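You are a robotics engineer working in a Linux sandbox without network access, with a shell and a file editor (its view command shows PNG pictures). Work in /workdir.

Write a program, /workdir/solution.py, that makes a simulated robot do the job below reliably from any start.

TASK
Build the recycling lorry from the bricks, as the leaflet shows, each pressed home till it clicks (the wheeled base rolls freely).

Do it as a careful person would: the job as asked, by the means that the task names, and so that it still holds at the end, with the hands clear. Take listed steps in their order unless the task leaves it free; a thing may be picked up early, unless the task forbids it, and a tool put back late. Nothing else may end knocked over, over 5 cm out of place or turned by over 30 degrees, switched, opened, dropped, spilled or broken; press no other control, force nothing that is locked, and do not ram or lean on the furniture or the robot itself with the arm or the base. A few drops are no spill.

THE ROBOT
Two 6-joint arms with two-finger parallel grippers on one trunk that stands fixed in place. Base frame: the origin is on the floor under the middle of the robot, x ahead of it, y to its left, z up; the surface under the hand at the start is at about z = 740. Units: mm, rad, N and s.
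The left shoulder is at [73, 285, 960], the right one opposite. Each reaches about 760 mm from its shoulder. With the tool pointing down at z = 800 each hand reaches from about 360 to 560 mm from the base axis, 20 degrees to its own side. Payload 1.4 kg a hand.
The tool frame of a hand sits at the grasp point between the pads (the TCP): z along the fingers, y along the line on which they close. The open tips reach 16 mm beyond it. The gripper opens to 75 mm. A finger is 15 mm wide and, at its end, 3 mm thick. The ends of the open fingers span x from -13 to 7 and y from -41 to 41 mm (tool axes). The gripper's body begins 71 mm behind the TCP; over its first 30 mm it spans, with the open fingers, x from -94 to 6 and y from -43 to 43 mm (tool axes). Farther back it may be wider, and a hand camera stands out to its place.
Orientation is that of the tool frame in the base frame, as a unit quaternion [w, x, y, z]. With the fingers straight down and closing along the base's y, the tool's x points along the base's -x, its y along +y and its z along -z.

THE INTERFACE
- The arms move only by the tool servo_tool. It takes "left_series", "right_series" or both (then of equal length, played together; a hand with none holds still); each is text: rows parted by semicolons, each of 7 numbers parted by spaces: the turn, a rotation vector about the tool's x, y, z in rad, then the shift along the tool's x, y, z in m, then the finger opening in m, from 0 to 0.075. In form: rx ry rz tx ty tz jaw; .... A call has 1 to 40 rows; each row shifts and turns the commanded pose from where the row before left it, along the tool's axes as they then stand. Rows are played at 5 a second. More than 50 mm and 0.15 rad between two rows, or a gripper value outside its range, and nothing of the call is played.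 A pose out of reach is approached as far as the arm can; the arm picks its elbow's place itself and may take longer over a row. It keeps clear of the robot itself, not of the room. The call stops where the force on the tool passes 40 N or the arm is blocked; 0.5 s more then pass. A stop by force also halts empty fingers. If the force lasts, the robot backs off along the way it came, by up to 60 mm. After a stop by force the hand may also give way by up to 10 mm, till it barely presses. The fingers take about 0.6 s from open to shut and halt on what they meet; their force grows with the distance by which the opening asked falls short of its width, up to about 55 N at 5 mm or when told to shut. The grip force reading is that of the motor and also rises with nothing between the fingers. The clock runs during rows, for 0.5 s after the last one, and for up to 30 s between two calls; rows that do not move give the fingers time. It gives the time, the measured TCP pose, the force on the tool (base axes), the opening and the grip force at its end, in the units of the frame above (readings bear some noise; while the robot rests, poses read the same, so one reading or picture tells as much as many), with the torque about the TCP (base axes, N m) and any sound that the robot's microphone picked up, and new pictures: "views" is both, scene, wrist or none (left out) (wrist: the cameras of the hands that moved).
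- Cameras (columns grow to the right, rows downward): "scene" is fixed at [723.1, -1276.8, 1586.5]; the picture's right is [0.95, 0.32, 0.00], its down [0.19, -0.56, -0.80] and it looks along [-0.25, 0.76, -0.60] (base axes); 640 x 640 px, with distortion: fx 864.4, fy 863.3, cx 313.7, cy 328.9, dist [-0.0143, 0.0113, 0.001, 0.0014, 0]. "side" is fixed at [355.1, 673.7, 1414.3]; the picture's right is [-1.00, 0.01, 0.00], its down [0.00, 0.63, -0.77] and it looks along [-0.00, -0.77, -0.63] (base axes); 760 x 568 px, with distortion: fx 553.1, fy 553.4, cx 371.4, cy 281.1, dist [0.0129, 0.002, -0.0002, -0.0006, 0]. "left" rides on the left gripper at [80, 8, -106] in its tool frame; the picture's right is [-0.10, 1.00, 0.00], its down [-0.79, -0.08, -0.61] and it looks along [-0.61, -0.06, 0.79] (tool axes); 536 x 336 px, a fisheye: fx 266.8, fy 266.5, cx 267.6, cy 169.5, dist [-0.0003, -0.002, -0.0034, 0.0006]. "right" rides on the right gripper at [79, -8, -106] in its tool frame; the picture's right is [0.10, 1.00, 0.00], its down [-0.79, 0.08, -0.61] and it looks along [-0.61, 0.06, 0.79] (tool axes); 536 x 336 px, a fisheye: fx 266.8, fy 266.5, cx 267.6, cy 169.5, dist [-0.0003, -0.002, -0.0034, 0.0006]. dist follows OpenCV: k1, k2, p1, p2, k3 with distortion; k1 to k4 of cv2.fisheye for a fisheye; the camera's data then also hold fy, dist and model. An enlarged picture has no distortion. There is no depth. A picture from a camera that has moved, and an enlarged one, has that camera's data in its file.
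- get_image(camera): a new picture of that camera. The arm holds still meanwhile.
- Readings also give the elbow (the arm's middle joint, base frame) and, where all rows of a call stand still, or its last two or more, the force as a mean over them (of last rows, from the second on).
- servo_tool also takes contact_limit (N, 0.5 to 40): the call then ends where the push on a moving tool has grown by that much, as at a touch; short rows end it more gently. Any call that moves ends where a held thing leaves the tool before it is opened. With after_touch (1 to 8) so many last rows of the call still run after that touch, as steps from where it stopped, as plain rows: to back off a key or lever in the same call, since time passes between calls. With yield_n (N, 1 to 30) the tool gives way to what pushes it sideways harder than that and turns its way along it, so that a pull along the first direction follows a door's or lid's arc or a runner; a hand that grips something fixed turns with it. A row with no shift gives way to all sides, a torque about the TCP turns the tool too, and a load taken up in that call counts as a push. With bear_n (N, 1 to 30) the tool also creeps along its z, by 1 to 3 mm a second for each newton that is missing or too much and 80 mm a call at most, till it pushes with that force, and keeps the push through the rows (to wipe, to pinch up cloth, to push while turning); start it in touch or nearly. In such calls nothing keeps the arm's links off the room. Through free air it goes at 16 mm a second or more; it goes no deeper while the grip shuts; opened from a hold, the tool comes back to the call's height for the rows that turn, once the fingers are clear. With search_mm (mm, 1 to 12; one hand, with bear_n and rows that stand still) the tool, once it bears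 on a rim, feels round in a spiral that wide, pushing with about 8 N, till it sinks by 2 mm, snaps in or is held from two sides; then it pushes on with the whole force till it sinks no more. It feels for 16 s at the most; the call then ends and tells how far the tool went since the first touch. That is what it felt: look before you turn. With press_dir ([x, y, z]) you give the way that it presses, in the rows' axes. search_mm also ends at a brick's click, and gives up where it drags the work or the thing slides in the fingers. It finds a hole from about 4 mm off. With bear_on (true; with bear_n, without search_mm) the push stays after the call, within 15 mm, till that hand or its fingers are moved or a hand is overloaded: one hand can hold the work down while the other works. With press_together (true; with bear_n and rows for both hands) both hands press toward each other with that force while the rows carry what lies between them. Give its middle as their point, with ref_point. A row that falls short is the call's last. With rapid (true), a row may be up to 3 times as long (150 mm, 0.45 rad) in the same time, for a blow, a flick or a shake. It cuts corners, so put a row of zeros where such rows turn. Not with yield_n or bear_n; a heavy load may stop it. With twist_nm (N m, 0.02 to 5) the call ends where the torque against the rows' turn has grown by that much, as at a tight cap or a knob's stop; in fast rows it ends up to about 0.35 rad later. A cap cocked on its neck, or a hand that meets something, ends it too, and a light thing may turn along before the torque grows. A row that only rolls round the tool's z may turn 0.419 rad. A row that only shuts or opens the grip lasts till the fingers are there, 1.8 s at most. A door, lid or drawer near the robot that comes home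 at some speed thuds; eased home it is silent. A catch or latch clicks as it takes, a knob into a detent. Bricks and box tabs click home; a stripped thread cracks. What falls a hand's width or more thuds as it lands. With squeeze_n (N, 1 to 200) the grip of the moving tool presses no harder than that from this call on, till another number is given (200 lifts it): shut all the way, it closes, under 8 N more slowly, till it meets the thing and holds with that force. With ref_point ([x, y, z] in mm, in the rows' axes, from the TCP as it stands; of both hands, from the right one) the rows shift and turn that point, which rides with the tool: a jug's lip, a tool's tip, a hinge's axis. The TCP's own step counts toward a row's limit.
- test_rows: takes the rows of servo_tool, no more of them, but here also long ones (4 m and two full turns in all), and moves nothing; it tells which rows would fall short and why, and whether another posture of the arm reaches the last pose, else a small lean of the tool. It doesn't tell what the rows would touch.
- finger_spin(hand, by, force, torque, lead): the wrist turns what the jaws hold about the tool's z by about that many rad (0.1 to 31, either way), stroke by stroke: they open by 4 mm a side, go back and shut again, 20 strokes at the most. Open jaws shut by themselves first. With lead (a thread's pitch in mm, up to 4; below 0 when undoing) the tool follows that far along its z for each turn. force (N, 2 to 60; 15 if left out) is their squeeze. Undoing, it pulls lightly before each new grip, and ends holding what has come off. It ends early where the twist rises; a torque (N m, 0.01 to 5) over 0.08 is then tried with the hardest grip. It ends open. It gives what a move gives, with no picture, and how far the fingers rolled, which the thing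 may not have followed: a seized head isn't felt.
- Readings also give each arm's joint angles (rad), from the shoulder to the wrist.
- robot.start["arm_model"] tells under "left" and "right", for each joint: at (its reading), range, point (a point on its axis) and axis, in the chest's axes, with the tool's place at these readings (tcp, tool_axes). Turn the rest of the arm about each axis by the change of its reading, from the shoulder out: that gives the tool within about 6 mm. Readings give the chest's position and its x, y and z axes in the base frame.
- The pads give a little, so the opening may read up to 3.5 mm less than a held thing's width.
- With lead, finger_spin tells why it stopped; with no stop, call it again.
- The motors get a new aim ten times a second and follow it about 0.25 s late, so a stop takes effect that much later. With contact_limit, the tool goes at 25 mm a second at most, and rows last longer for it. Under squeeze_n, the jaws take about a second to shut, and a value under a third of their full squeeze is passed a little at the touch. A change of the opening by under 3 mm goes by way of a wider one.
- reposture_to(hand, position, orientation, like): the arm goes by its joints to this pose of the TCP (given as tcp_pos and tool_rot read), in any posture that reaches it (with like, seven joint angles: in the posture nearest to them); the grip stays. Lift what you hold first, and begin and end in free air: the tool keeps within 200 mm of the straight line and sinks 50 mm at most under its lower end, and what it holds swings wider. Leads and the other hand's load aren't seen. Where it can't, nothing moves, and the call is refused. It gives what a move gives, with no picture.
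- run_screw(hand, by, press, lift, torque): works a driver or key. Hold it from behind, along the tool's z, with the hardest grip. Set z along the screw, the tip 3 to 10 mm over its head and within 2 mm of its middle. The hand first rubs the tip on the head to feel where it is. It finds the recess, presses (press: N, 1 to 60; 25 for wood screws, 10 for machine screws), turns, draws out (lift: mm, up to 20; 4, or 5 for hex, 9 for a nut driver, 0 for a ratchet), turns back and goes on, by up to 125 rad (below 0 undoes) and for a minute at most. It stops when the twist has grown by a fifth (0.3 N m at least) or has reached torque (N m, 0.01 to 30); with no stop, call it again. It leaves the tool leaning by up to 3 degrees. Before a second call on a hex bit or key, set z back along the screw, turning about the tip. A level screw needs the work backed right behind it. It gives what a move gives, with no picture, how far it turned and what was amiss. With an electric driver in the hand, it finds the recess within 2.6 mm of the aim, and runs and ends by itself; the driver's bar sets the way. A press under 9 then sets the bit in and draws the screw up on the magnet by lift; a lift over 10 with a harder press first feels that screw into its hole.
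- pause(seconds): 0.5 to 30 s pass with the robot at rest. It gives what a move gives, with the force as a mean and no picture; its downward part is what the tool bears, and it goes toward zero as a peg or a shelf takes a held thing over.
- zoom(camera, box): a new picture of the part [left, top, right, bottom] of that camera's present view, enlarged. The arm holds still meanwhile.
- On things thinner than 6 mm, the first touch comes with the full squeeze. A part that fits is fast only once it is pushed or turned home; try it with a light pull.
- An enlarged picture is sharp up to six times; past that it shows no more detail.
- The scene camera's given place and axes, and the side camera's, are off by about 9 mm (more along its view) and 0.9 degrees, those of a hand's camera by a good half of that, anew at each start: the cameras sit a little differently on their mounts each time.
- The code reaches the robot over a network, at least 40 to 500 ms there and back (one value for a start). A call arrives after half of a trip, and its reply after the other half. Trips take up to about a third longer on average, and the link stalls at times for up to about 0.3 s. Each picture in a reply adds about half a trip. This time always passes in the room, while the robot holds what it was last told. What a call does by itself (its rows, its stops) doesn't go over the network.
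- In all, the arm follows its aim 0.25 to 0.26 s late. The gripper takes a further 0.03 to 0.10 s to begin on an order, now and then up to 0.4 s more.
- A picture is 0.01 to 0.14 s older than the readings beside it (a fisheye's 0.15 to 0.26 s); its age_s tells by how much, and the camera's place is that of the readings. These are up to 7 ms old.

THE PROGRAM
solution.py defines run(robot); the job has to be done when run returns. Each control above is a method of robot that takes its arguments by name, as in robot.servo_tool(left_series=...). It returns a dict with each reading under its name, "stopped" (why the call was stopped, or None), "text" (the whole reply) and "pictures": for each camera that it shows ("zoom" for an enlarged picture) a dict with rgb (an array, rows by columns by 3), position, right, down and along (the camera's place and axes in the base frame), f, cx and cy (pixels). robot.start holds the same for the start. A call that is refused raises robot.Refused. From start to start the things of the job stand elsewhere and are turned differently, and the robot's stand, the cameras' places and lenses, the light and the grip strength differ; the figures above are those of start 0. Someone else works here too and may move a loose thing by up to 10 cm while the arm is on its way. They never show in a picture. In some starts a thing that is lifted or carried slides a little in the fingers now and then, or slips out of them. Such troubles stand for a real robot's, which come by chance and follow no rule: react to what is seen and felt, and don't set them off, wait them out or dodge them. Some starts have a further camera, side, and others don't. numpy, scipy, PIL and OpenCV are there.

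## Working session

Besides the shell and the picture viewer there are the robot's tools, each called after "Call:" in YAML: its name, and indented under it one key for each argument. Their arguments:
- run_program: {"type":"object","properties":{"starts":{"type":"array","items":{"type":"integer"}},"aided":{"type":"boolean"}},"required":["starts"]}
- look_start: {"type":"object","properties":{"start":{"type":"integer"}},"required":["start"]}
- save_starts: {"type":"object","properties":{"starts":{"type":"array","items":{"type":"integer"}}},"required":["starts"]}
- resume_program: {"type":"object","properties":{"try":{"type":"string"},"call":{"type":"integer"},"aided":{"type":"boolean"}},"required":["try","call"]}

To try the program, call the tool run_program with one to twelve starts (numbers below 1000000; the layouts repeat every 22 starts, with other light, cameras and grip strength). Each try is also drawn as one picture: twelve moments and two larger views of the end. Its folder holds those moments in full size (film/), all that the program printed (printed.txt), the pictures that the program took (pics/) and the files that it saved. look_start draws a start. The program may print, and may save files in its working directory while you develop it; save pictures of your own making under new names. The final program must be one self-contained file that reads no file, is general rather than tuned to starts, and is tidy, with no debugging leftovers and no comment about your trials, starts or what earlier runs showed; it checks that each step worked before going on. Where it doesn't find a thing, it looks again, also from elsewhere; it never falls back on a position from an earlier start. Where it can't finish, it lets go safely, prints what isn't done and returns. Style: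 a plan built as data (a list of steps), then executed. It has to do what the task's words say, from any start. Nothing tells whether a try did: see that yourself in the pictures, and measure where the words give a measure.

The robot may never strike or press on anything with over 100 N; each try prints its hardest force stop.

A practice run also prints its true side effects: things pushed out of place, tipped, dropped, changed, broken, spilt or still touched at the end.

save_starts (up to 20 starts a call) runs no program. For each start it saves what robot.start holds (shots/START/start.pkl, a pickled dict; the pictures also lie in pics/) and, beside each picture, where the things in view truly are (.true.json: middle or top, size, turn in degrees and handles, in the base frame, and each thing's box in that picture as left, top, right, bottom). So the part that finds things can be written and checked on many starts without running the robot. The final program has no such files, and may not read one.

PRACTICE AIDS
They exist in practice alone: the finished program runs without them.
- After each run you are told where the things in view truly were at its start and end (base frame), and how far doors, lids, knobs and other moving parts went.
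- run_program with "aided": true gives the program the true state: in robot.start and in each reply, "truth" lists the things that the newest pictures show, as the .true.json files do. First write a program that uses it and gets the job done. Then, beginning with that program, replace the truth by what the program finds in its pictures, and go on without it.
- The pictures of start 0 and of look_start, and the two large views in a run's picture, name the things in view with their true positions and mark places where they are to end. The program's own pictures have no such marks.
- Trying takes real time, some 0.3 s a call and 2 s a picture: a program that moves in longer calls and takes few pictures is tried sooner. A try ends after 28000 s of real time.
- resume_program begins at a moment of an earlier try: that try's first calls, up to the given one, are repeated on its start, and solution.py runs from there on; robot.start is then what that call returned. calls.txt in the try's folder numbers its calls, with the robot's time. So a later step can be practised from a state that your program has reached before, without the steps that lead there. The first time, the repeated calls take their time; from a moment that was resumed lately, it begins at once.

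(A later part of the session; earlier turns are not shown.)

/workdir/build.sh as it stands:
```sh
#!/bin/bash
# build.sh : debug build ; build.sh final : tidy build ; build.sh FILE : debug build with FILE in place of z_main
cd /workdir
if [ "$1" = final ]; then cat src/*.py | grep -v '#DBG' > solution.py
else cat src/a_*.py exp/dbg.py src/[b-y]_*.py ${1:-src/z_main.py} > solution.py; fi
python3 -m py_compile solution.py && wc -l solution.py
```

```bash
cd /workdir; cat runs/029_start119/log.txt | cut -c1-170 | tail -n +120; cat exp/e22.py; cat src/m_build.py
```

```text
[48]     slots [   0. -367. -344. -259. -335. -308. -368.] 503
[49]   sight 14 0.85 [ 1.19 -0.09  0.06] [ 0.  -0.4  0.2]
[49] end cpu 16 wall 466 rss 136
def rebuild(robot, frame, parts):
    st=pickle.load(open('/workdir/shots/119/start.pkl','rb'))
    class R:
        start=st; Refused=robot.Refused
        def __getattr__(s,n): return getattr(robot,n)
    w=Workshop(R()); arm=w.arm=w.scout.working=w.world.arms[1]
    r=robot.pause(seconds=.5)
    for a in w.world.arms: a.command=a._reading(r); a._take(r)
    w.clock=r['clock']
    arm.sight=np.array([-0.61,-3.42,-0.84]); arm.errors=pickle.load(open('/workdir/err119.pkl','rb')); arm.jaw=64.
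    w.world.mat=(500,-150,0,130,390,BOARD); w.world.far=640; w.world.near=370
    base=Thing('base',frame); base.weight=9; w.world.things=[base]
    for colour,shape,place,height in parts:
        t=Thing(shape,frame); t.misfits[NAMES.index(colour)]=-9; t.seat=pose([place,0,height]); w.world.things.append(t); w.world.join(t)
    return w,arm,base
def slot(number): return (2.5 - number) * 2 * PITCH
FIRST, SECOND, THIRD = BASE_DECK, BASE_DECK + BRICK, BASE_DECK + 2 * BRICK
BODY = list(enumerate(('green', 'red', 'yellow', 'blue'), 1))
PARTS = [*((colour, 'brick', slot(k), FIRST) for k, colour in BODY),
         ('white', 'brick', slot(0), FIRST), ('black', 'brick', slot(5), FIRST),
         *((colour, 'brick', slot(k), SECOND) for k, colour in BODY)]
@guarded
def run(robot):
    w,arm,base=rebuild(robot,flat(473.4,-245,749,92*DEG),PARTS[:5]); W=w.world
    w.link.clicks=5; w.berth=base.frame
    t=Thing('brick',base.frame@pose([-80,0,32])); t.misfits[NAMES.index('black')]=-9; t.seat=pose([-80,0,32]); W.things.append(t)
    for _ in range(2): arm.play(arm.easing(arm.aimed)); arm.trim()
    w.verify(t); w.secure(); note('verified',t in base.load,w.link.clicks)
    for f in (flat(554.6,-535,749,130.9*DEG),pose([369.5,-447.4,748.3],turn(Y*-15.2*DEG)@turn(Z*36.8*DEG))):
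        t=Thing('tile',f); W.things.append(t)
    w.fit('grey','tile',-80.,51.2)
    w.fit('grey','tile',-48.,51.2)
    w.link.clicks-=1
    w.push_home(base.load[-1],99)


# ------------------------------------------------------------------ building

class Workshop:
    """The steps of the plan."""

    def __init__(self, robot):
        self.link = Link(robot)
        self.world = World([Arm(self.link, 'left'), Arm(self.link, 'right')])
        self.scout = Scout(self.world)
        self.hands = Handler(self.world, self.scout)
        self.arm = None  # the arm that builds
        self.berth = None  # the pose at which the lorry is built
        self.unheard = 0  # how many parts on the lorry have not been heard to click
        self.drift = {}  # for either heading of the hand: by how much a part lands off its aim

    def persist(self, thing, attempt, tries=12):
        """Repeats an attempt at a thing till it says that it is done, and gets over what goes wrong."""
        reason = 'no way was found'
        for _ in range(tries):
            try:
                self.recover(thing)
                if attempt():
                    return
            except Trouble as trouble:
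                reason = str(trouble)
                note(' TROUBLE', reason)  #DBG
        raise Trouble(reason)

    def recover(self, thing):
        """Frees the hand, and finds again what has gone astray."""
        arm, base = self.scout.working, self.world.base
        if arm is not None and arm.jaw == 0:
            self.hands.free(arm)
        if base is not None and base.lost:
            self.view_lorry() if base.load else self.scout.seek(base)
        if thing is not None and thing.lost:
            self.scout.seek(thing)

    def view_lorry(self):
        """Looks at the whole lorry from above."""
        base = self.world.base
        arm = self.scout.visit(1.0 * (side_gap(CELLS, base.boxes()[0]) < 20))[0]
        self.hands.sight(arm, base, 14)

    def survey(self, needs):
        """Finds every part and chooses the arm that builds."""
        for arm in self.world.arms:
            self.persist(None, lambda: self.scout.prepare(arm))
        self.persist(None, lambda: self.scout.survey(needs), 3)
        self.arm = min(self.world.arms, key=lambda arm: length(arm.chain.foot - self.world.base.middle))
        for t in self.world.things: note('thing', t.colour, t.shape, len(t.sightings), round(t.weight), fmt(t.frame), np.diff(np.sort(t.misfits)[:2]).round(1))  #DBG

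    def stage(self, thing, limit=np.inf):
        """Moves a part to where the building arm takes it more easily, clear of the berth."""
        thing.mishaps = 0
        return self.hands.shift(thing, *stages(self.world, self.arm, thing, self.berth), limit)

    def berth_base(self):
        """Brings the base to where the building arm reaches all of it well."""
        world, base = self.world, self.world.base
        self.persist(base, lambda: self.view_lorry() or True)
        self.berth = berths(world, self.arm)[0][0]
        note('berth', fmt(self.berth), 'base', fmt(base.frame))  #DBG
        self.persist(base, lambda: self.berthed(20, 0.12))

    def berthed(self, slack, skew):
        """Whether the lorry stands at its berth. If not, the berth is cleared and it is put there."""
        world, base = self.world, self.world.base
        miss = difference(self.berth, base.frame)
        if (abs(miss[0]) < slack and abs(miss[1]) < slack * 0.7 and abs(wrap(miss[5], np.pi)) < skew
                and tilt_of(base.frame) < (2 + 2 * bool(base.load)) * DEG):
            return True
        for thing in [t for t in world.things if t is not base and t.colour not in SPARE_COLOURS]:
            if side_gap(thing.corners, berth_box(self.berth)).min() < 18:
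                note('clear', thing)  #DBG
                self.persist(thing, lambda: self.stage(thing))
        self.hands.shift(base, np.array([self.berth, self.berth @ HALF_TURN]), np.zeros(2))
        self.view_lorry()
        return False

    def fit(self, colour, shape, place, height):
        """Fetches a part and presses it home; place is along the lorry from its middle."""
        world, base, seat = self.world, self.world.base, pose([place, 0, height])
        world.calibrate()
        thing = min((t for t in world.things if (t.colour, t.shape) == (colour, shape)),
                    key=lambda t: length(t.middle - base.middle))
        note('=====', colour, shape, place, height, fmt(thing.frame), 'cpu', round(time.process_time()), 'wall', round(time.time() - T0))  #DBG
        seats = [seat] if shape == 'slope' else [seat, seat @ HALF_TURN]

        def attempt():
            if thing.seat is None:
                self.bring(thing, seats)
            if thing.seat is not None and thing not in base.load:
                self.verify(thing)
            return thing in base.load

        self.persist(thing, attempt, 16)
        self.secure()

    def bring(self, thing, seats):
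        """Takes a part to one of its seats, or else makes that easier for the next attempt."""
        if not self.berthed(60, 0.3):
            return
        options = grips(self.world, self.arm, thing, True) if thing.upright else []
        askew = SIZES[thing.shape][2] < 10 and abs(thing.frame[2, 1]) > 0.07
        for option in options:
            option.cost += min(self.seat_cost(option.tool, seat) for seat in seats) + 6 * askew + 2 * thing.mishaps
        options.sort(key=lambda option: option.cost)
        option = next((option for option in options[:3] if self.hands.reaches(thing, option)), None)
        cost = np.inf if option is None else option.cost
        note(' direct', round(cost, 1))  #DBG
        if cost > 3.5 and self.stage(thing, cost - 2):
            return
        if option is None:
            thing.lost = True
            raise Trouble(f'no way was found to take {thing}')
        held = self.hands.take(thing, option)
        thing.mishaps += 1
        self.press_home(thing, held, min(seats, key=lambda seat: self.seat_cost(inverse(held), seat)))

    def seat_cost(self, tool, seat):
        """The cost of a grip at a seat; the camera had better not look over the part beside it."""
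        room = self.arm.solve(self.world.base.frame @ seat @ tool)[1]
        facing = -(seat @ tool)[0, 0] * neighbour_side(self.world.base, seat)
        return (max(0.25 - room, 0) / 0.08) ** 2 + 0.6 * (facing < 0)

    def press_home(self, thing, held, seat):
        """Seats the held part, lets go of it and looks at the lorry."""
        arm, world, base = self.arm, self.world, self.world.base
        drift = self.drift.setdefault((seat @ inverse(held))[0, 0] > 0, np.zeros(6))
        note('  tips', apply(inverse(held), TIP), 'lean', round(np.arcsin(held[2, 0]) / DEG))  #DBG
        seating = Seating(world, arm, thing, held, seat, drift)
        try:
            seating.finish()
        except Trouble as trouble:
            note('  seating', trouble)  #DBG
            if not seating.engaged:
                raise
        thing.seat = seat
        world.moved(base, base.frame)
        world.moved(thing, base.frame @ seat)
        if seating.home:
            world.join(thing)
        arm.play([arm.aim], WIDE)
        self.hands.rise(arm, 80)
        self.hands.sight(arm, base, 6)
        note('  DONE home', seating.home, self.link.clicks, 'off berth', sd(difference(self.berth, base.frame)))  #DBG

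    def hover(self, part, opening):
        """Brings the fingertips over a part on the lorry; gives their pose on its top, in the lorry's frame."""
        arm, base = self.arm, self.world.base
        top = part.seat[:3, 3] + [{'slope': 5, 'bar': -3}.get(part.shape, 0), 0, SIZES[part.shape][2]]
        tool = min((flat(*top, yaw) @ hand_pose([3.4, 0, 0.9], 0, 15 * DEG) for yaw in (0, np.pi)),
                   key=lambda tool: -min(arm.solve(base.frame @ tool)[1], 0.25) + 0.01 * tool[0, 0] * top[0] / 80)
        self.scout.engage(arm)
        arm.play(way(self.world, arm, shifted(base.frame @ tool, Z * 30)), opening)
        self.hands.sight(arm, base, 14)
        return tool

    def sits(self, part, height):
        """Whether a part that has been let go is seen over its studs, lower than this; if not, it is loose."""
        self.hover(part, WIDE)
        seat, part.seat = part.seat, None
        self.world.moved(part, self.world.base.frame @ seat)
        miss = self.hands.sight(self.arm, part, 5)
        note('  sits', sd(miss))  #DBG
        if length(miss[:2]) < 2.5 and miss[2] < height:
            part.seat = seat
        return part.seat is not None

    def push_home(self, part, clicks):
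        """Pushes on a part with the fingertips, harder each time, till so many clicks have been heard."""
        arm, base = self.arm, self.world.base
        for force in BAR_PUSHES if part.shape == 'bar' else PUSHES:
            tool = self.hover(part, 13)
            arm.play(arm.easing(shifted(base.frame @ tool, Z * 6), 24))
            self.hands.sight(arm, base, 6)
            angles, spot = arm.solve(base.frame @ tool)[0], apply(base.frame @ tool, [6.5, 0, 16])
            force = bearable(arm, angles, force, spot)
            note('  tip', apply(inverse(base.frame @ part.seat) @ arm.tool, [6.5, 0, 16]))  #DBG
            arm.play([arm.pushing(angles, -Z * force * share, spot)
                      for share in (0, 0.3, 0.6, 0.85, 1, 1, 1, 1, 0.6, 0.3, 0, 0)])
            self.hands.rise(arm, 30)
            note('  thumbed', part, round(force), self.link.clicks, clicks)  #DBG
            if self.link.clicks >= clicks:
                break
        self.hands.sight(arm, base, 14)
        return self.link.clicks >= clicks

    def verify(self, part):
        """A part that was let go without a click is pushed home, if it is on its studs."""
        clicks = len(self.world.base.load) + 1 - self.unheard
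        if self.sits(part, 5.5) and ((self.push_home(part, clicks) and not self.unheard) or self.sits(part, 2.0)):
            self.world.join(part)

    def secure(self):
        """If a click is missing, or a part has popped loose, the topmost parts are pushed again."""
        base = self.world.base
        clicks = len(base.load) - self.unheard
        for part in sorted(base.tops(), key=lambda part: abs(part.seat - base.load[-1].seat)[0, 3]):
            with contextlib.suppress(Trouble):
                self.persist(base, lambda: self.link.clicks >= clicks or self.push_home(part, clicks) or True, 3)
        self.unheard = max(len(base.load) - self.link.clicks, 0)

    def inspect(self):
        """Every part must have clicked home and stayed so."""
        self.unheard = 0
        self.secure()
        if self.unheard:
            raise Trouble(f'{self.unheard} of the parts were not heard to click home')

    def rest(self):
        """Lets go of what may be held, and takes both hands out of the way."""
        for arm in self.world.arms:
            with contextlib.suppress(Trouble):
                if arm.jaw == 0:
                    self.persist(None, lambda: True, 3)
            for _ in range(3):
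                with contextlib.suppress(Trouble):
                    arm.play([arm.aim], WIDE)
                    self.scout.park(arm)
                    break
```

```bash
cd /workdir; ./build.sh; tail -45 solution.py | head -60; cp -r src src_v5
```

```text
2275 solution.py
                if arm.jaw == 0:
                    self.persist(None, lambda: True, 3)
            for _ in range(3):
                with contextlib.suppress(Trouble):
                    arm.play([arm.aim], WIDE)
                    self.scout.park(arm)
                    break


# ------------------------------------------------------------------ the plan

def slot(number):
    """The middle of one of the six places on the base, counted from its front."""
    return (2.5 - number) * 2 * PITCH


FIRST, SECOND, THIRD = BASE_DECK, BASE_DECK + BRICK, BASE_DECK + 2 * BRICK
BODY = list(enumerate(('green', 'red', 'yellow', 'blue'), 1))
PARTS = [*((colour, 'brick', slot(k), FIRST) for k, colour in BODY),
         ('white', 'brick', slot(0), FIRST), ('black', 'brick', slot(5), FIRST),
         *((colour, 'brick', slot(k), SECOND) for k, colour in BODY),
         ('light blue', 'brick', slot(0), SECOND), ('orange', 'slope', slot(5), SECOND),
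         *(('grey', 'tile', slot(k), THIRD) for k, _ in BODY),
         ('white', 'plate', slot(0), THIRD), ('orange', 'bar', slot(0) + PITCH / 2, THIRD + PLATE)]
PLAN = [('survey', [('dark grey', 'base')] + [part[:2] for part in PARTS]),
        ('berth_base',),
        *(('fit', *part) for part in PARTS),
        ('inspect',)]


@guarded  #DBG
def run(robot):
    workshop = Workshop(robot)
    steps = list(PLAN)
    try:
        while steps:
            name, *arguments = steps[0]
            getattr(workshop, name)(*arguments)
            steps.pop(0)
        print('The lorry is built.')
    except Trouble as trouble:
        print(f'Stopped: {trouble}.')
        print('Not done:', ', '.join(' '.join(word for word in step if isinstance(word, str)) for step in steps))
    finally:
        workshop.rest()
```

Call:
run_program:
  starts: [134,136,137,139,140,143,144,147,148,149,151,152]

```text
start 134: the program ran to its end; ended at 2175 s after 1085 calls; force stops 1, the hardest at 40 N; side effects: none; picture: runs/030_start134/film.png
truly, at the start (base frame, mm): dark grey wheeled base middle [524.0, -271.0, 767.0], turned -110.0 degrees; blue two-by-three brick middle [553.0, 71.0, 761.0], turned -69.0 degrees; yellow two-by-three brick middle [362.0, -311.0, 761.0], turned 56.0 degrees; red two-by-three brick middle [279.0, -338.0, 758.0], turned -20.0 degrees; green two-by-three brick middle [274.0, 86.0, 757.0], turned -63.0 degrees; black two-by-three brick middle [477.0, 160.0, 761.0], turned -179.0 degrees; white two-by-three brick middle [296.0, 198.0, 760.0], turned 57.0 degrees; blue two-by-three brick middle [552.0, 129.0, 761.0], turned -6.0 degrees; yellow two-by-three brick middle [543.0, -17.0, 761.0], turned -87.0 degrees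; red two-by-three brick middle [309.0, -219.0, 761.0], turned -86.0 degrees; green two-by-three brick middle [299.0, -93.0, 760.0], turned 136.0 degrees; orange two-by-three sloped brick middle [514.0, -413.0, 761.0], turned -85.0 degrees; light blue two-by-three brick middle [550.0, -124.0, 761.0], turned 160.0 degrees; grey two-by-three building tile middle [329.0, -589.0, 752.0], turned 22.0 degrees; grey two-by-three building tile middle [332.0, -667.0, 743.0], turned 27.0 degrees; grey two-by-three building tile middle [510.0, -468.0, 752.0], turned 88.0 degrees
truly, at the end (base frame, mm): dark grey wheeled base middle [459.0, -310.0, 767.0], turned -90.0 degrees; blue two-by-three brick middle [459.0, -358.0, 793.0], turned 0.0 degrees; yellow two-by-three brick middle [459.0, -326.0, 793.0], turned -180.0 degrees; red two-by-three brick middle [459.0, -294.0, 812.0], turned 0.0 degrees; green two-by-three brick middle [459.0, -262.0, 812.0], turned 0.0 degrees; black two-by-three brick middle [460.0, -390.0, 793.0], turned 0.0 degrees; white two-by-three brick middle [459.0, -230.0, 793.0], turned -180.0 degrees; blue two-by-three brick middle [459.0, -358.0, 812.0], turned 0.0 degrees; yellow two-by-three brick middle [459.0, -326.0, 812.0], turned 0.0 degrees; red two-by-three brick middle [459.0, -294.0, 793.0], turned 0.0 degrees; green two-by-three brick middle [459.0, -262.0, 793.0], turned -180.0 degrees; orange two-by-three sloped brick middle [460.0, -390.0, 812.0], turned -90.0 degrees; light blue two-by-three brick middle [459.0, -230.0, 812.0], turned 0.0 degrees; grey two-by-three building tile middle [459.0, -326.0, 823.0], turned -180.0 degrees; grey two-by-three building tile middle [459.0, -358.0, 823.0], turned -180.0 degrees; grey two-by-three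 building tile middle [459.0, -294.0, 823.0], turned -180.0 degrees
Stopped: no way was found to take the orange bar.
Not done: fit orange bar, inspect

start 136: the program ran to its end; ended at 1313 s after 774 calls; force stops 2, the hardest at 40 N; side effects: none; picture: runs/030_start136/film.png
truly, at the start (base frame, mm): dark grey wheeled base middle [441.0, -200.0, 767.0], turned 94.0 degrees; blue two-by-three brick middle [249.0, -247.0, 760.0], turned -162.0 degrees; yellow two-by-three brick middle [428.0, -378.0, 761.0], turned 50.0 degrees; red two-by-three brick middle [288.0, -157.0, 761.0], turned 117.0 degrees; green two-by-three brick middle [498.0, 223.0, 761.0], turned -126.0 degrees; black two-by-three brick middle [493.0, 303.0, 752.0], turned -178.0 degrees; white two-by-three brick middle [284.0, 292.0, 752.0], turned 126.0 degrees; blue two-by-three brick middle [474.0, 23.0, 761.0], turned 118.0 degrees; yellow two-by-three brick middle [332.0, 121.0, 761.0], turned 32.0 degrees; red two-by-three brick middle [220.0, 86.0, 756.0], turned -90.0 degrees; green two-by-three brick middle [518.0, -41.0, 761.0], turned -173.0 degrees; orange two-by-three sloped brick middle [216.0, -64.0, 756.0], turned 77.0 degrees; light blue two-by-three brick middle [305.0, -1.0, 761.0], turned -161.0 degrees; grey two-by-three building tile middle [254.0, -465.0, 752.0], turned 44.0 degrees; grey two-by-three building tile middle [216.0, -574.0, 743.0], turned 39.0 degrees; grey two-by-three building tile middle [295.0, -591.0, 743.0], turned 28.0 degrees
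truly, at the end (base frame, mm): dark grey wheeled base middle [441.0, -235.0, 767.0], turned 95.0 degrees; blue two-by-three brick middle [445.0, -282.0, 793.0], turned 5.0 degrees; yellow two-by-three brick middle [443.0, -250.0, 793.0], turned -175.0 degrees; red two-by-three brick middle [440.0, -219.0, 793.0], turned -176.0 degrees; green two-by-three brick middle [438.0, -187.0, 812.0], turned -175.0 degrees; black two-by-three brick middle [448.0, -314.0, 793.0], turned -175.0 degrees; white two-by-three brick middle [435.0, -155.0, 793.0], turned -175.0 degrees; blue two-by-three brick middle [445.0, -282.0, 812.0], turned -175.0 degrees; yellow two-by-three brick middle [443.0, -250.0, 812.0], turned 5.0 degrees; red two-by-three brick middle [440.0, -219.0, 812.0], turned -175.0 degrees; green two-by-three brick middle [438.0, -187.0, 793.0], turned -175.0 degrees; orange two-by-three sloped brick middle [217.0, -40.0, 757.0], turned 66.0 degrees; light blue two-by-three brick middle [435.0, -155.0, 812.0], turned 4.0 degrees; grey two-by-three building tile middle [254.0, -465.0, 752.0], turned 44.0 degrees; grey two-by-three building tile middle [216.0, -574.0, 743.0], turned 39.0 degrees; grey two-by-three building tile middle [295.0, -591.0, 743.0], turned 28.0 degrees
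Stopped: the orange slope is not where it was.
Not done: fit orange slope, fit grey tile, fit grey tile, fit grey tile, fit grey tile, fit white plate, fit orange bar, inspect

start 137: the program ran to its end; ended at 1794 s after 954 calls; force stops 1, the hardest at 40 N; side effects: none; picture: runs/030_start137/film.png
truly, at the start (base frame, mm): dark grey wheeled base middle [500.0, -259.0, 767.0], turned 101.0 degrees; blue two-by-three brick middle [478.0, -100.0, 761.0], turned -110.0 degrees; yellow two-by-three brick middle [327.0, 96.0, 761.0], turned -61.0 degrees; red two-by-three brick middle [269.0, -189.0, 757.0], turned 163.0 degrees; green two-by-three brick middle [451.0, 342.0, 752.0], turned -163.0 degrees; black two-by-three brick middle [314.0, -95.0, 761.0], turned 159.0 degrees; white two-by-three brick middle [260.0, 92.0, 752.0], turned -85.0 degrees; blue two-by-three brick middle [570.0, 119.0, 761.0], turned -51.0 degrees; yellow two-by-three brick middle [549.0, -47.0, 761.0], turned 13.0 degrees; red two-by-three brick middle [556.0, 198.0, 761.0], turned -123.0 degrees; green two-by-three brick middle [378.0, -35.0, 761.0], turned 88.0 degrees; orange two-by-three sloped brick middle [384.0, 23.0, 761.0], turned -77.0 degrees; light blue two-by-three brick middle [333.0, 363.0, 752.0], turned 130.0 degrees; grey two-by-three building tile middle [267.0, -344.0, 743.0], turned 95.0 degrees; grey two-by-three building tile middle [388.0, -509.0, 749.0], turned -85.0 degrees; grey two-by-three building tile middle [278.0, -251.0, 750.0], turned 168.0 degrees
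truly, at the end (base frame, mm): dark grey wheeled base middle [437.0, -295.0, 767.0], turned 89.0 degrees; blue two-by-three brick middle [436.0, -343.0, 793.0], turned -1.0 degrees; yellow two-by-three brick middle [437.0, -311.0, 812.0], turned -1.0 degrees; red two-by-three brick middle [437.0, -279.0, 793.0], turned 179.0 degrees; green two-by-three brick middle [438.0, -247.0, 812.0], turned 179.0 degrees; black two-by-three brick middle [436.0, -375.0, 793.0], turned 179.0 degrees; white two-by-three brick middle [438.0, -215.0, 793.0], turned 179.0 degrees; blue two-by-three brick middle [436.0, -343.0, 812.0], turned -1.0 degrees; yellow two-by-three brick middle [437.0, -311.0, 793.0], turned -1.0 degrees; red two-by-three brick middle [437.0, -279.0, 812.0], turned -1.0 degrees; green two-by-three brick middle [438.0, -247.0, 793.0], turned 179.0 degrees; orange two-by-three sloped brick middle [364.0, 81.0, 761.0], turned -31.0 degrees; light blue two-by-three brick middle [438.0, -215.0, 812.0], turned 179.0 degrees; grey two-by-three building tile middle [267.0, -344.0, 743.0], turned 95.0 degrees; grey two-by-three building tile middle [389.0, -510.0, 749.0], turned -85.0 degrees; grey two-by-three building tile middle [278.0, -251.0, 749.0], turned 168.0 degrees
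Stopped: no way was found.
Not done: fit orange slope, fit grey tile, fit grey tile, fit grey tile, fit grey tile, fit white plate, fit orange bar, inspect

start 139: the program ran to its end; ended at 1712 s after 894 calls; force stops 2, the hardest at 40 N; side effects: none; picture: runs/030_start139/film.png
truly, at the start (base frame, mm): dark grey wheeled base middle [563.0, -118.0, 767.0], turned -165.0 degrees; blue two-by-three brick middle [443.0, 223.0, 761.0], turned -102.0 degrees; yellow two-by-three brick middle [414.0, -138.0, 761.0], turned 120.0 degrees; red two-by-three brick middle [551.0, -233.0, 761.0], turned 37.0 degrees; green two-by-three brick middle [423.0, -44.0, 761.0], turned -6.0 degrees; black two-by-three brick middle [658.0, 252.0, 761.0], turned -58.0 degrees; white two-by-three brick middle [418.0, 380.0, 752.0], turned -34.0 degrees; blue two-by-three brick middle [646.0, 183.0, 761.0], turned -42.0 degrees; yellow two-by-three brick middle [645.0, 106.0, 761.0], turned -41.0 degrees; red two-by-three brick middle [560.0, 160.0, 761.0], turned -109.0 degrees; green two-by-three brick middle [365.0, -207.0, 756.0], turned 5.0 degrees; orange two-by-three sloped brick middle [564.0, -308.0, 761.0], turned 15.0 degrees; light blue two-by-three brick middle [368.0, 189.0, 757.0], turned -27.0 degrees; grey two-by-three building tile middle [626.0, -392.0, 752.0], turned 112.0 degrees; grey two-by-three building tile middle [387.0, -430.0, 751.0], turned 172.0 degrees; grey two-by-three building tile middle [390.0, -501.0, 751.0], turned 32.0 degrees
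truly, at the end (base frame, mm): dark grey wheeled base middle [469.0, -141.0, 767.0], turned -81.0 degrees; blue two-by-three brick middle [476.0, -189.0, 793.0], turned -171.0 degrees; yellow two-by-three brick middle [471.0, -157.0, 793.0], turned -171.0 degrees; red two-by-three brick middle [466.0, -125.0, 793.0], turned 9.0 degrees; green two-by-three brick middle [461.0, -94.0, 812.0], turned -171.0 degrees; black two-by-three brick middle [482.0, -220.0, 793.0], turned 9.0 degrees; white two-by-three brick middle [456.0, -62.0, 793.0], turned 9.0 degrees; blue two-by-three brick middle [476.0, -189.0, 812.0], turned 9.0 degrees; yellow two-by-three brick middle [471.0, -157.0, 812.0], turned 9.0 degrees; red two-by-three brick middle [466.0, -125.0, 812.0], turned 10.0 degrees; green two-by-three brick middle [461.0, -94.0, 793.0], turned 9.0 degrees; orange two-by-three sloped brick middle [482.0, -220.0, 812.0], turned -81.0 degrees; light blue two-by-three brick middle [456.0, -62.0, 812.0], turned 9.0 degrees; grey two-by-three building tile middle [461.0, -94.0, 823.0], turned -171.0 degrees; grey two-by-three building tile middle [466.0, -125.0, 823.0], turned -171.0 degrees; grey two-by-three building tile middle [476.0, -189.0, 823.0], turned -171.0 degrees
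The lorry is built.

start 140: the program ran to its end; ended at 2109 s after 995 calls; force stops 3, the hardest at 40 N; side effects: none; picture: runs/030_start140/film.png
truly, at the start (base frame, mm): dark grey wheeled base middle [535.0, -172.0, 767.0], turned -89.0 degrees; blue two-by-three brick middle [599.0, 178.0, 761.0], turned -99.0 degrees; yellow two-by-three brick middle [459.0, -565.0, 757.0], turned -150.0 degrees; red two-by-three brick middle [557.0, -344.0, 761.0], turned 38.0 degrees; green two-by-three brick middle [382.0, 269.0, 756.0], turned -171.0 degrees; black two-by-three brick middle [427.0, 130.0, 761.0], turned -122.0 degrees; white two-by-three brick middle [331.0, -97.0, 759.0], turned 148.0 degrees; blue two-by-three brick middle [431.0, 32.0, 761.0], turned 5.0 degrees; yellow two-by-three brick middle [379.0, 339.0, 752.0], turned -75.0 degrees; red two-by-three brick middle [601.0, 27.0, 761.0], turned -97.0 degrees; green two-by-three brick middle [325.0, 68.0, 757.0], turned 113.0 degrees; orange two-by-three sloped brick middle [556.0, -488.0, 761.0], turned -77.0 degrees; light blue two-by-three brick middle [624.0, 109.0, 761.0], turned -40.0 degrees; grey two-by-three building tile middle [386.0, -209.0, 752.0], turned 148.0 degrees; grey two-by-three building tile middle [320.0, -329.0, 748.0], turned 65.0 degrees; grey two-by-three building tile middle [368.0, -525.0, 752.0], turned -56.0 degrees
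truly, at the end (base frame, mm): dark grey wheeled base middle [599.0, -517.0, 763.0], turned -66.0 degrees; blue two-by-three brick middle [620.0, -563.0, 805.0], turned -156.0 degrees; yellow two-by-three brick middle [606.0, -533.0, 787.0], turned 24.0 degrees; red two-by-three brick middle [593.0, -504.0, 789.0], turned -156.0 degrees; green two-by-three brick middle [581.0, -476.0, 810.0], turned -156.0 degrees; black two-by-three brick middle [632.0, -591.0, 784.0], turned 24.0 degrees; white two-by-three brick middle [486.0, -242.0, 765.0], turned 17.0 degrees; blue two-by-three brick middle [619.0, -562.0, 785.0], turned 24.0 degrees; yellow two-by-three brick middle [607.0, -534.0, 806.0], turned -156.0 degrees; red two-by-three brick middle [593.0, -505.0, 808.0], turned 24.0 degrees; green two-by-three brick middle [580.0, -474.0, 791.0], turned -156.0 degrees; orange two-by-three sloped brick middle [633.0, -592.0, 803.0], turned -66.0 degrees; light blue two-by-three brick middle [481.0, -223.0, 765.0], turned -163.0 degrees; grey two-by-three building tile middle [581.0, -476.0, 821.0], turned -156.0 degrees; grey two-by-three building tile middle [594.0, -505.0, 819.0], turned 24.0 degrees; grey two-by-three building tile middle [607.0, -534.0, 817.0], turned 24.0 degrees
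Stopped: the dark grey base is not where it was.
Not done: fit orange bar, inspect

start 143: the program ran to its end; ended at 1411 s after 781 calls; force stops 1, the hardest at 40 N; side effects: none; picture: runs/030_start143/film.png
truly, at the start (base frame, mm): dark grey wheeled base middle [501.0, -162.0, 767.0], turned 94.0 degrees; blue two-by-three brick middle [220.0, 17.0, 757.0], turned -137.0 degrees; yellow two-by-three brick middle [501.0, -28.0, 761.0], turned 167.0 degrees; red two-by-three brick middle [225.0, -452.0, 757.0], turned 109.0 degrees; green two-by-three brick middle [407.0, 199.0, 761.0], turned -88.0 degrees; black two-by-three brick middle [227.0, -78.0, 758.0], turned -136.0 degrees; white two-by-three brick middle [431.0, 285.0, 752.0], turned 143.0 degrees; blue two-by-three brick middle [358.0, -40.0, 761.0], turned -74.0 degrees; yellow two-by-three brick middle [309.0, 323.0, 752.0], turned 125.0 degrees; red two-by-three brick middle [386.0, 108.0, 761.0], turned 78.0 degrees; green two-by-three brick middle [470.0, 171.0, 761.0], turned -147.0 degrees; orange two-by-three sloped brick middle [471.0, -290.0, 761.0], turned -89.0 degrees; light blue two-by-three brick middle [252.0, 113.0, 760.0], turned 93.0 degrees; grey two-by-three building tile middle [352.0, -193.0, 752.0], turned 49.0 degrees; grey two-by-three building tile middle [328.0, -436.0, 752.0], turned 76.0 degrees; grey two-by-three building tile middle [242.0, -519.0, 751.0], turned -166.0 degrees
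truly, at the end (base frame, mm): dark grey wheeled base middle [406.0, -420.0, 767.0], turned 74.0 degrees; blue two-by-three brick middle [393.0, -466.0, 812.0], turned 164.0 degrees; yellow two-by-three brick middle [402.0, -435.0, 793.0], turned 164.0 degrees; red two-by-three brick middle [411.0, -405.0, 793.0], turned 164.0 degrees; green two-by-three brick middle [419.0, -374.0, 812.0], turned -16.0 degrees; black two-by-three brick middle [384.0, -497.0, 793.0], turned 164.0 degrees; white two-by-three brick middle [428.0, -343.0, 793.0], turned -16.0 degrees; blue two-by-three brick middle [393.0, -466.0, 793.0], turned -16.0 degrees; yellow two-by-three brick middle [402.0, -435.0, 812.0], turned 164.0 degrees; red two-by-three brick middle [411.0, -405.0, 812.0], turned 164.0 degrees; green two-by-three brick middle [419.0, -374.0, 793.0], turned 164.0 degrees; orange two-by-three sloped brick middle [384.0, -497.0, 812.0], turned -106.0 degrees; light blue two-by-three brick middle [428.0, -343.0, 812.0], turned -16.0 degrees; grey two-by-three building tile middle [402.0, -435.0, 823.0], turned 164.0 degrees; grey two-by-three building tile middle [419.0, -374.0, 823.0], turned -16.0 degrees; grey two-by-three building tile middle [411.0, -405.0, 823.0], turned -16.0 degrees
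The lorry is built.

start 144: the program ran to its end; ended at 3675 s after 3177 calls; force stops 2, the hardest at 40 N; side effects: none; picture: runs/030_start144/film.png
truly, at the start (base frame, mm): dark grey wheeled base middle [485.0, -172.0, 767.0], turned -89.0 degrees; blue two-by-three brick middle [594.0, 50.0, 757.0], turned 90.0 degrees; yellow two-by-three brick middle [464.0, -302.0, 761.0], turned 175.0 degrees; red two-by-three brick middle [313.0, -189.0, 761.0], turned 51.0 degrees; green two-by-three brick middle [486.0, 202.0, 761.0], turned -174.0 degrees; black two-by-three brick middle [503.0, -9.0, 761.0], turned -91.0 degrees; white two-by-three brick middle [551.0, 231.0, 761.0], turned -41.0 degrees; blue two-by-three brick middle [380.0, 72.0, 761.0], turned -98.0 degrees; yellow two-by-three brick middle [268.0, -73.0, 757.0], turned -46.0 degrees; red two-by-three brick middle [420.0, 265.0, 757.0], turned 33.0 degrees; green two-by-three brick middle [269.0, 80.0, 757.0], turned 9.0 degrees; orange two-by-three sloped brick middle [394.0, -210.0, 761.0], turned 72.0 degrees; light blue two-by-three brick middle [318.0, 234.0, 761.0], turned 142.0 degrees; grey two-by-three building tile middle [275.0, -525.0, 749.0], turned -70.0 degrees; grey two-by-three building tile middle [288.0, -444.0, 751.0], turned 165.0 degrees; grey two-by-three building tile middle [449.0, -390.0, 752.0], turned 97.0 degrees
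truly, at the end (base frame, mm): dark grey wheeled base middle [483.0, -169.0, 767.0], turned -88.0 degrees; blue two-by-three brick middle [664.0, 51.0, 752.0], turned 92.0 degrees; yellow two-by-three brick middle [484.0, -185.0, 793.0], turned -178.0 degrees; red two-by-three brick middle [483.0, -153.0, 793.0], turned -178.0 degrees; green two-by-three brick middle [486.0, 202.0, 761.0], turned -174.0 degrees; black two-by-three brick middle [503.0, -9.0, 761.0], turned -91.0 degrees; white two-by-three brick middle [551.0, 231.0, 761.0], turned -41.0 degrees; blue two-by-three brick middle [380.0, 72.0, 761.0], turned -98.0 degrees; yellow two-by-three brick middle [268.0, -73.0, 757.0], turned -46.0 degrees; red two-by-three brick middle [420.0, 266.0, 757.0], turned 33.0 degrees; green two-by-three brick middle [482.0, -121.0, 793.0], turned 2.0 degrees; orange two-by-three sloped brick middle [394.0, -210.0, 761.0], turned 72.0 degrees; light blue two-by-three brick middle [318.0, 234.0, 761.0], turned 142.0 degrees; grey two-by-three building tile middle [275.0, -525.0, 749.0], turned -70.0 degrees; grey two-by-three building tile middle [288.0, -444.0, 751.0], turned 165.0 degrees; grey two-by-three building tile middle [449.0, -390.0, 752.0], turned 97.0 degrees
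Stopped: the blue brick is nowhere to be seen.
Not done: fit blue brick, fit white brick, fit black brick, fit green brick, fit red brick, fit yellow brick, fit blue brick, fit light blue brick, fit orange slope, fit grey tile, fit grey tile, fit grey tile, fit grey tile, fit white plate, fit orange bar, inspect

start 147: the program ran to its end; ended at 645 s after 410 calls; force stops 0; side effects: none; picture: runs/030_start147/film.png
truly, at the start (base frame, mm): dark grey wheeled base middle [589.0, -122.0, 767.0], turned -91.0 degrees; blue two-by-three brick middle [619.0, 118.0, 761.0], turned -146.0 degrees; yellow two-by-three brick middle [380.0, -201.0, 761.0], turned -161.0 degrees; red two-by-three brick middle [394.0, -269.0, 761.0], turned 94.0 degrees; green two-by-three brick middle [359.0, 81.0, 760.0], turned 171.0 degrees; black two-by-three brick middle [477.0, -8.0, 761.0], turned 34.0 degrees; white two-by-three brick middle [321.0, -130.0, 756.0], turned -141.0 degrees; blue two-by-three brick middle [430.0, -137.0, 761.0], turned -26.0 degrees; yellow two-by-three brick middle [484.0, 61.0, 761.0], turned 73.0 degrees; red two-by-three brick middle [399.0, -70.0, 761.0], turned 174.0 degrees; green two-by-three brick middle [493.0, 219.0, 757.0], turned 42.0 degrees; orange two-by-three sloped brick middle [452.0, -512.0, 761.0], turned -174.0 degrees; light blue two-by-three brick middle [622.0, 43.0, 761.0], turned -157.0 degrees; grey two-by-three building tile middle [438.0, -573.0, 752.0], turned -8.0 degrees; grey two-by-three building tile middle [548.0, -396.0, 752.0], turned -144.0 degrees; grey two-by-three building tile middle [331.0, -568.0, 749.0], turned 125.0 degrees
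truly, at the end (base frame, mm): dark grey wheeled base middle [576.0, -120.0, 767.0], turned -89.0 degrees; blue two-by-three brick middle [619.0, 118.0, 761.0], turned -146.0 degrees; yellow two-by-three brick middle [520.0, -480.0, 761.0], turned 59.0 degrees; red two-by-three brick middle [404.0, 3.0, 761.0], turned 29.0 degrees; green two-by-three brick middle [359.0, 81.0, 760.0], turned 171.0 degrees; black two-by-three brick middle [477.0, -8.0, 761.0], turned 34.0 degrees; white two-by-three brick middle [320.0, -130.0, 756.0], turned -141.0 degrees; blue two-by-three brick middle [465.0, -408.0, 761.0], turned -1.0 degrees; yellow two-by-three brick middle [484.0, 61.0, 761.0], turned 73.0 degrees; red two-by-three brick middle [399.0, -70.0, 761.0], turned 174.0 degrees; green two-by-three brick middle [493.0, 219.0, 757.0], turned 42.0 degrees; orange two-by-three sloped brick middle [452.0, -512.0, 761.0], turned -174.0 degrees; light blue two-by-three brick middle [622.0, 43.0, 761.0], turned -157.0 degrees; grey two-by-three building tile middle [438.0, -573.0, 752.0], turned -8.0 degrees; grey two-by-three building tile middle [548.0, -396.0, 752.0], turned -144.0 degrees; grey two-by-three building tile middle [331.0, -568.0, 749.0], turned 125.0 degrees
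Stopped: the dark grey base is not in the hand as it should be.
Not done: berth_base, fit green brick, fit red brick, fit yellow brick, fit blue brick, fit white brick, fit black brick, fit green brick, fit red brick, fit yellow brick, fit blue brick, fit light blue brick, fit orange slope, fit grey tile, fit grey tile, fit grey tile, fit grey tile, fit white plate, fit orange bar, inspect

start 148: the program ran to its end; ended at 3395 s after 1428 calls; force stops 4, the hardest at 40 N; side effects: none; picture: runs/030_start148/film.png
truly, at the start (base frame, mm): dark grey wheeled base middle [530.0, -207.0, 767.0], turned 87.0 degrees; blue two-by-three brick middle [303.0, -195.0, 760.0], turned -136.0 degrees; yellow two-by-three brick middle [487.0, -462.0, 761.0], turned -171.0 degrees; red two-by-three brick middle [289.0, -390.0, 760.0], turned -85.0 degrees; green two-by-three brick middle [521.0, 148.0, 761.0], turned 128.0 degrees; black two-by-three brick middle [548.0, 37.0, 761.0], turned 38.0 degrees; white two-by-three brick middle [280.0, 281.0, 752.0], turned -180.0 degrees; blue two-by-three brick middle [558.0, -27.0, 761.0], turned -90.0 degrees; yellow two-by-three brick middle [345.0, 205.0, 761.0], turned -41.0 degrees; red two-by-three brick middle [301.0, 10.0, 760.0], turned 51.0 degrees; green two-by-three brick middle [379.0, -77.0, 761.0], turned -76.0 degrees; orange two-by-three sloped brick middle [361.0, -487.0, 761.0], turned 2.0 degrees; light blue two-by-three brick middle [392.0, 57.0, 761.0], turned -136.0 degrees; grey two-by-three building tile middle [498.0, -605.0, 743.0], turned -137.0 degrees; grey two-by-three building tile middle [438.0, -219.0, 752.0], turned 35.0 degrees; grey two-by-three building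 tile middle [478.0, -345.0, 752.0], turned 108.0 degrees
truly, at the end (base frame, mm): dark grey wheeled base middle [424.0, -337.0, 767.0], turned 89.0 degrees; blue two-by-three brick middle [423.0, -385.0, 793.0], turned -1.0 degrees; yellow two-by-three brick middle [423.0, -353.0, 793.0], turned -1.0 degrees; red two-by-three brick middle [424.0, -321.0, 793.0], turned -1.0 degrees; green two-by-three brick middle [424.0, -289.0, 812.0], turned 179.0 degrees; black two-by-three brick middle [422.0, -417.0, 793.0], turned -1.0 degrees; white two-by-three brick middle [425.0, -257.0, 793.0], turned -1.0 degrees; blue two-by-three brick middle [423.0, -385.0, 812.0], turned -1.0 degrees; yellow two-by-three brick middle [423.0, -353.0, 812.0], turned -1.0 degrees; red two-by-three brick middle [424.0, -321.0, 812.0], turned -1.0 degrees; green two-by-three brick middle [424.0, -289.0, 793.0], turned -1.0 degrees; orange two-by-three sloped brick middle [422.0, -417.0, 812.0], turned -91.0 degrees; light blue two-by-three brick middle [425.0, -257.0, 812.0], turned -1.0 degrees; grey two-by-three building tile middle [423.0, -353.0, 823.0], turned -1.0 degrees; grey two-by-three building tile middle [423.0, -385.0, 823.0], turned 179.0 degrees; grey two-by-three building tile middle [424.0, -289.0, 823.0], turned 179.0 degrees
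Stopped: the orange bar does not find its studs.
Not done: fit orange bar, inspect

start 149: the program ran to its end; ended at 1685 s after 788 calls; force stops 0; side effects: none; picture: runs/030_start149/film.png
truly, at the start (base frame, mm): dark grey wheeled base middle [492.0, -295.0, 767.0], turned -105.0 degrees; blue two-by-three brick middle [544.0, -146.0, 761.0], turned 118.0 degrees; yellow two-by-three brick middle [521.0, -516.0, 761.0], turned -71.0 degrees; red two-by-three brick middle [345.0, -680.0, 752.0], turned 11.0 degrees; green two-by-three brick middle [271.0, -144.0, 757.0], turned 29.0 degrees; black two-by-three brick middle [316.0, 54.0, 761.0], turned -62.0 degrees; white two-by-three brick middle [557.0, 45.0, 761.0], turned 97.0 degrees; blue two-by-three brick middle [385.0, 139.0, 761.0], turned -91.0 degrees; yellow two-by-three brick middle [515.0, 162.0, 761.0], turned -66.0 degrees; red two-by-three brick middle [571.0, -81.0, 761.0], turned 175.0 degrees; green two-by-three brick middle [374.0, 255.0, 752.0], turned -58.0 degrees; orange two-by-three sloped brick middle [359.0, -124.0, 761.0], turned 47.0 degrees; light blue two-by-three brick middle [284.0, 247.0, 752.0], turned 152.0 degrees; grey two-by-three building tile middle [283.0, -545.0, 751.0], turned 140.0 degrees; grey two-by-three building tile middle [350.0, -303.0, 752.0], turned 47.0 degrees; grey two-by-three building tile middle [279.0, -282.0, 750.0], turned -37.0 degrees
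truly, at the end (base frame, mm): dark grey wheeled base middle [449.0, -324.0, 767.0], turned -97.0 degrees; blue two-by-three brick middle [443.0, -372.0, 793.0], turned 173.0 degrees; yellow two-by-three brick middle [447.0, -340.0, 793.0], turned -7.0 degrees; red two-by-three brick middle [451.0, -308.0, 812.0], turned 173.0 degrees; green two-by-three brick middle [455.0, -276.0, 793.0], turned -7.0 degrees; black two-by-three brick middle [439.0, -403.0, 793.0], turned -7.0 degrees; white two-by-three brick middle [459.0, -244.0, 793.0], turned -7.0 degrees; blue two-by-three brick middle [443.0, -371.0, 812.0], turned -7.0 degrees; yellow two-by-three brick middle [447.0, -340.0, 812.0], turned -7.0 degrees; red two-by-three brick middle [451.0, -308.0, 793.0], turned 173.0 degrees; green two-by-three brick middle [455.0, -276.0, 812.0], turned -7.0 degrees; orange two-by-three sloped brick middle [439.0, -403.0, 812.0], turned -97.0 degrees; light blue two-by-three brick middle [459.0, -244.0, 812.0], turned 173.0 degrees; grey two-by-three building tile middle [443.0, -371.0, 823.0], turned -7.0 degrees; grey two-by-three building tile middle [455.0, -276.0, 823.0], turned -7.0 degrees; grey two-by-three building tile middle [447.0, -340.0, 823.0], turned -7.0 degrees
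The lorry is built.

start 151: the program ran to its end; ended at 1875 s after 925 calls; force stops 1, the hardest at 40 N; side effects: none; picture: runs/030_start151/film.png
truly, at the start (base frame, mm): dark grey wheeled base middle [480.0, -194.0, 767.0], turned 95.0 degrees; blue two-by-three brick middle [440.0, 265.0, 756.0], turned -176.0 degrees; yellow two-by-three brick middle [330.0, -183.0, 761.0], turned 27.0 degrees; red two-by-three brick middle [550.0, -338.0, 761.0], turned 67.0 degrees; green two-by-three brick middle [382.0, 58.0, 761.0], turned 123.0 degrees; black two-by-three brick middle [317.0, 276.0, 752.0], turned -87.0 degrees; white two-by-three brick middle [331.0, 135.0, 761.0], turned 122.0 degrees; blue two-by-three brick middle [569.0, -66.0, 761.0], turned 18.0 degrees; yellow two-by-three brick middle [316.0, 203.0, 761.0], turned -5.0 degrees; red two-by-three brick middle [314.0, 37.0, 761.0], turned -29.0 degrees; green two-by-three brick middle [547.0, 74.0, 761.0], turned 126.0 degrees; orange two-by-three sloped brick middle [471.0, -439.0, 761.0], turned -39.0 degrees; light blue two-by-three brick middle [268.0, -87.0, 757.0], turned 156.0 degrees; grey two-by-three building tile middle [286.0, -417.0, 751.0], turned 137.0 degrees; grey two-by-three building tile middle [378.0, -467.0, 752.0], turned -7.0 degrees; grey two-by-three building tile middle [287.0, -490.0, 751.0], turned -104.0 degrees
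truly, at the end (base frame, mm): dark grey wheeled base middle [436.0, -231.0, 767.0], turned 106.0 degrees; blue two-by-three brick middle [449.0, -277.0, 812.0], turned -164.0 degrees; yellow two-by-three brick middle [440.0, -246.0, 793.0], turned 16.0 degrees; red two-by-three brick middle [431.0, -215.0, 793.0], turned -164.0 degrees; green two-by-three brick middle [423.0, -184.0, 793.0], turned -164.0 degrees; black two-by-three brick middle [458.0, -307.0, 793.0], turned -164.0 degrees; white two-by-three brick middle [414.0, -154.0, 793.0], turned 16.0 degrees; blue two-by-three brick middle [449.0, -277.0, 793.0], turned -164.0 degrees; yellow two-by-three brick middle [440.0, -246.0, 812.0], turned 16.0 degrees; red two-by-three brick middle [431.0, -215.0, 812.0], turned 16.0 degrees; green two-by-three brick middle [423.0, -184.0, 812.0], turned -164.0 degrees; orange two-by-three sloped brick middle [458.0, -307.0, 812.0], turned -74.0 degrees; light blue two-by-three brick middle [414.0, -154.0, 812.0], turned 16.0 degrees; grey two-by-three building tile middle [423.0, -184.0, 823.0], turned -164.0 degrees; grey two-by-three building tile middle [431.0, -215.0, 823.0], turned -164.0 degrees; grey two-by-three building tile middle [449.0, -277.0, 823.0], turned 16.0 degrees
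The lorry is built.

start 152: the program ran to its end; ended at 1446 s after 1182 calls; force stops 0; side effects: none; picture: runs/030_start152/film.png
truly, at the start (base frame, mm): dark grey wheeled base middle [503.0, -127.0, 767.0], turned 73.0 degrees; blue two-by-three brick middle [455.0, 138.0, 761.0], turned 85.0 degrees; yellow two-by-three brick middle [372.0, -197.0, 761.0], turned 82.0 degrees; red two-by-three brick middle [579.0, -398.0, 761.0], turned -86.0 degrees; green two-by-three brick middle [471.0, 219.0, 761.0], turned -125.0 degrees; black two-by-three brick middle [368.0, 72.0, 761.0], turned 128.0 degrees; white two-by-three brick middle [609.0, 373.0, 752.0], turned -17.0 degrees; blue two-by-three brick middle [621.0, 89.0, 761.0], turned -110.0 degrees; yellow two-by-three brick middle [321.0, 336.0, 752.0], turned -106.0 degrees; red two-by-three brick middle [308.0, -40.0, 752.0], turned -67.0 degrees; green two-by-three brick middle [308.0, 210.0, 752.0], turned 93.0 degrees; orange two-by-three sloped brick middle [464.0, -332.0, 761.0], turned -53.0 degrees; light blue two-by-three brick middle [389.0, 321.0, 756.0], turned 75.0 degrees; grey two-by-three building tile middle [567.0, -315.0, 752.0], turned 62.0 degrees; grey two-by-three building tile middle [513.0, -442.0, 752.0], turned 86.0 degrees; grey two-by-three building tile middle [393.0, -123.0, 752.0], turned 75.0 degrees
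truly, at the end (base frame, mm): dark grey wheeled base middle [503.0, -127.0, 767.0], turned 73.0 degrees; blue two-by-three brick middle [455.0, 138.0, 761.0], turned 85.0 degrees; yellow two-by-three brick middle [372.0, -197.0, 761.0], turned 82.0 degrees; red two-by-three brick middle [579.0, -398.0, 761.0], turned -86.0 degrees; green two-by-three brick middle [471.0, 219.0, 761.0], turned -125.0 degrees; black two-by-three brick middle [368.0, 72.0, 761.0], turned 128.0 degrees; white two-by-three brick middle [609.0, 373.0, 752.0], turned -17.0 degrees; blue two-by-three brick middle [621.0, 89.0, 761.0], turned -110.0 degrees; yellow two-by-three brick middle [321.0, 336.0, 752.0], turned -106.0 degrees; red two-by-three brick middle [308.0, -40.0, 752.0], turned -67.0 degrees; green two-by-three brick middle [308.0, 210.0, 752.0], turned 93.0 degrees; orange two-by-three sloped brick middle [464.0, -332.0, 761.0], turned -53.0 degrees; light blue two-by-three brick middle [389.0, 321.0, 756.0], turned 75.0 degrees; grey two-by-three building tile middle [567.0, -315.0, 752.0], turned 62.0 degrees; grey two-by-three building tile middle [513.0, -442.0, 752.0], turned 86.0 degrees; grey two-by-three building tile middle [393.0, -123.0, 752.0], turned 75.0 degrees
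Stopped: not found: black brick.
Not done: survey, berth_base, fit green brick, fit red brick, fit yellow brick, fit blue brick, fit white brick, fit black brick, fit green brick, fit red brick, fit yellow brick, fit blue brick, fit light blue brick, fit orange slope, fit grey tile, fit grey tile, fit grey tile, fit grey tile, fit white plate, fit orange bar, inspect
```

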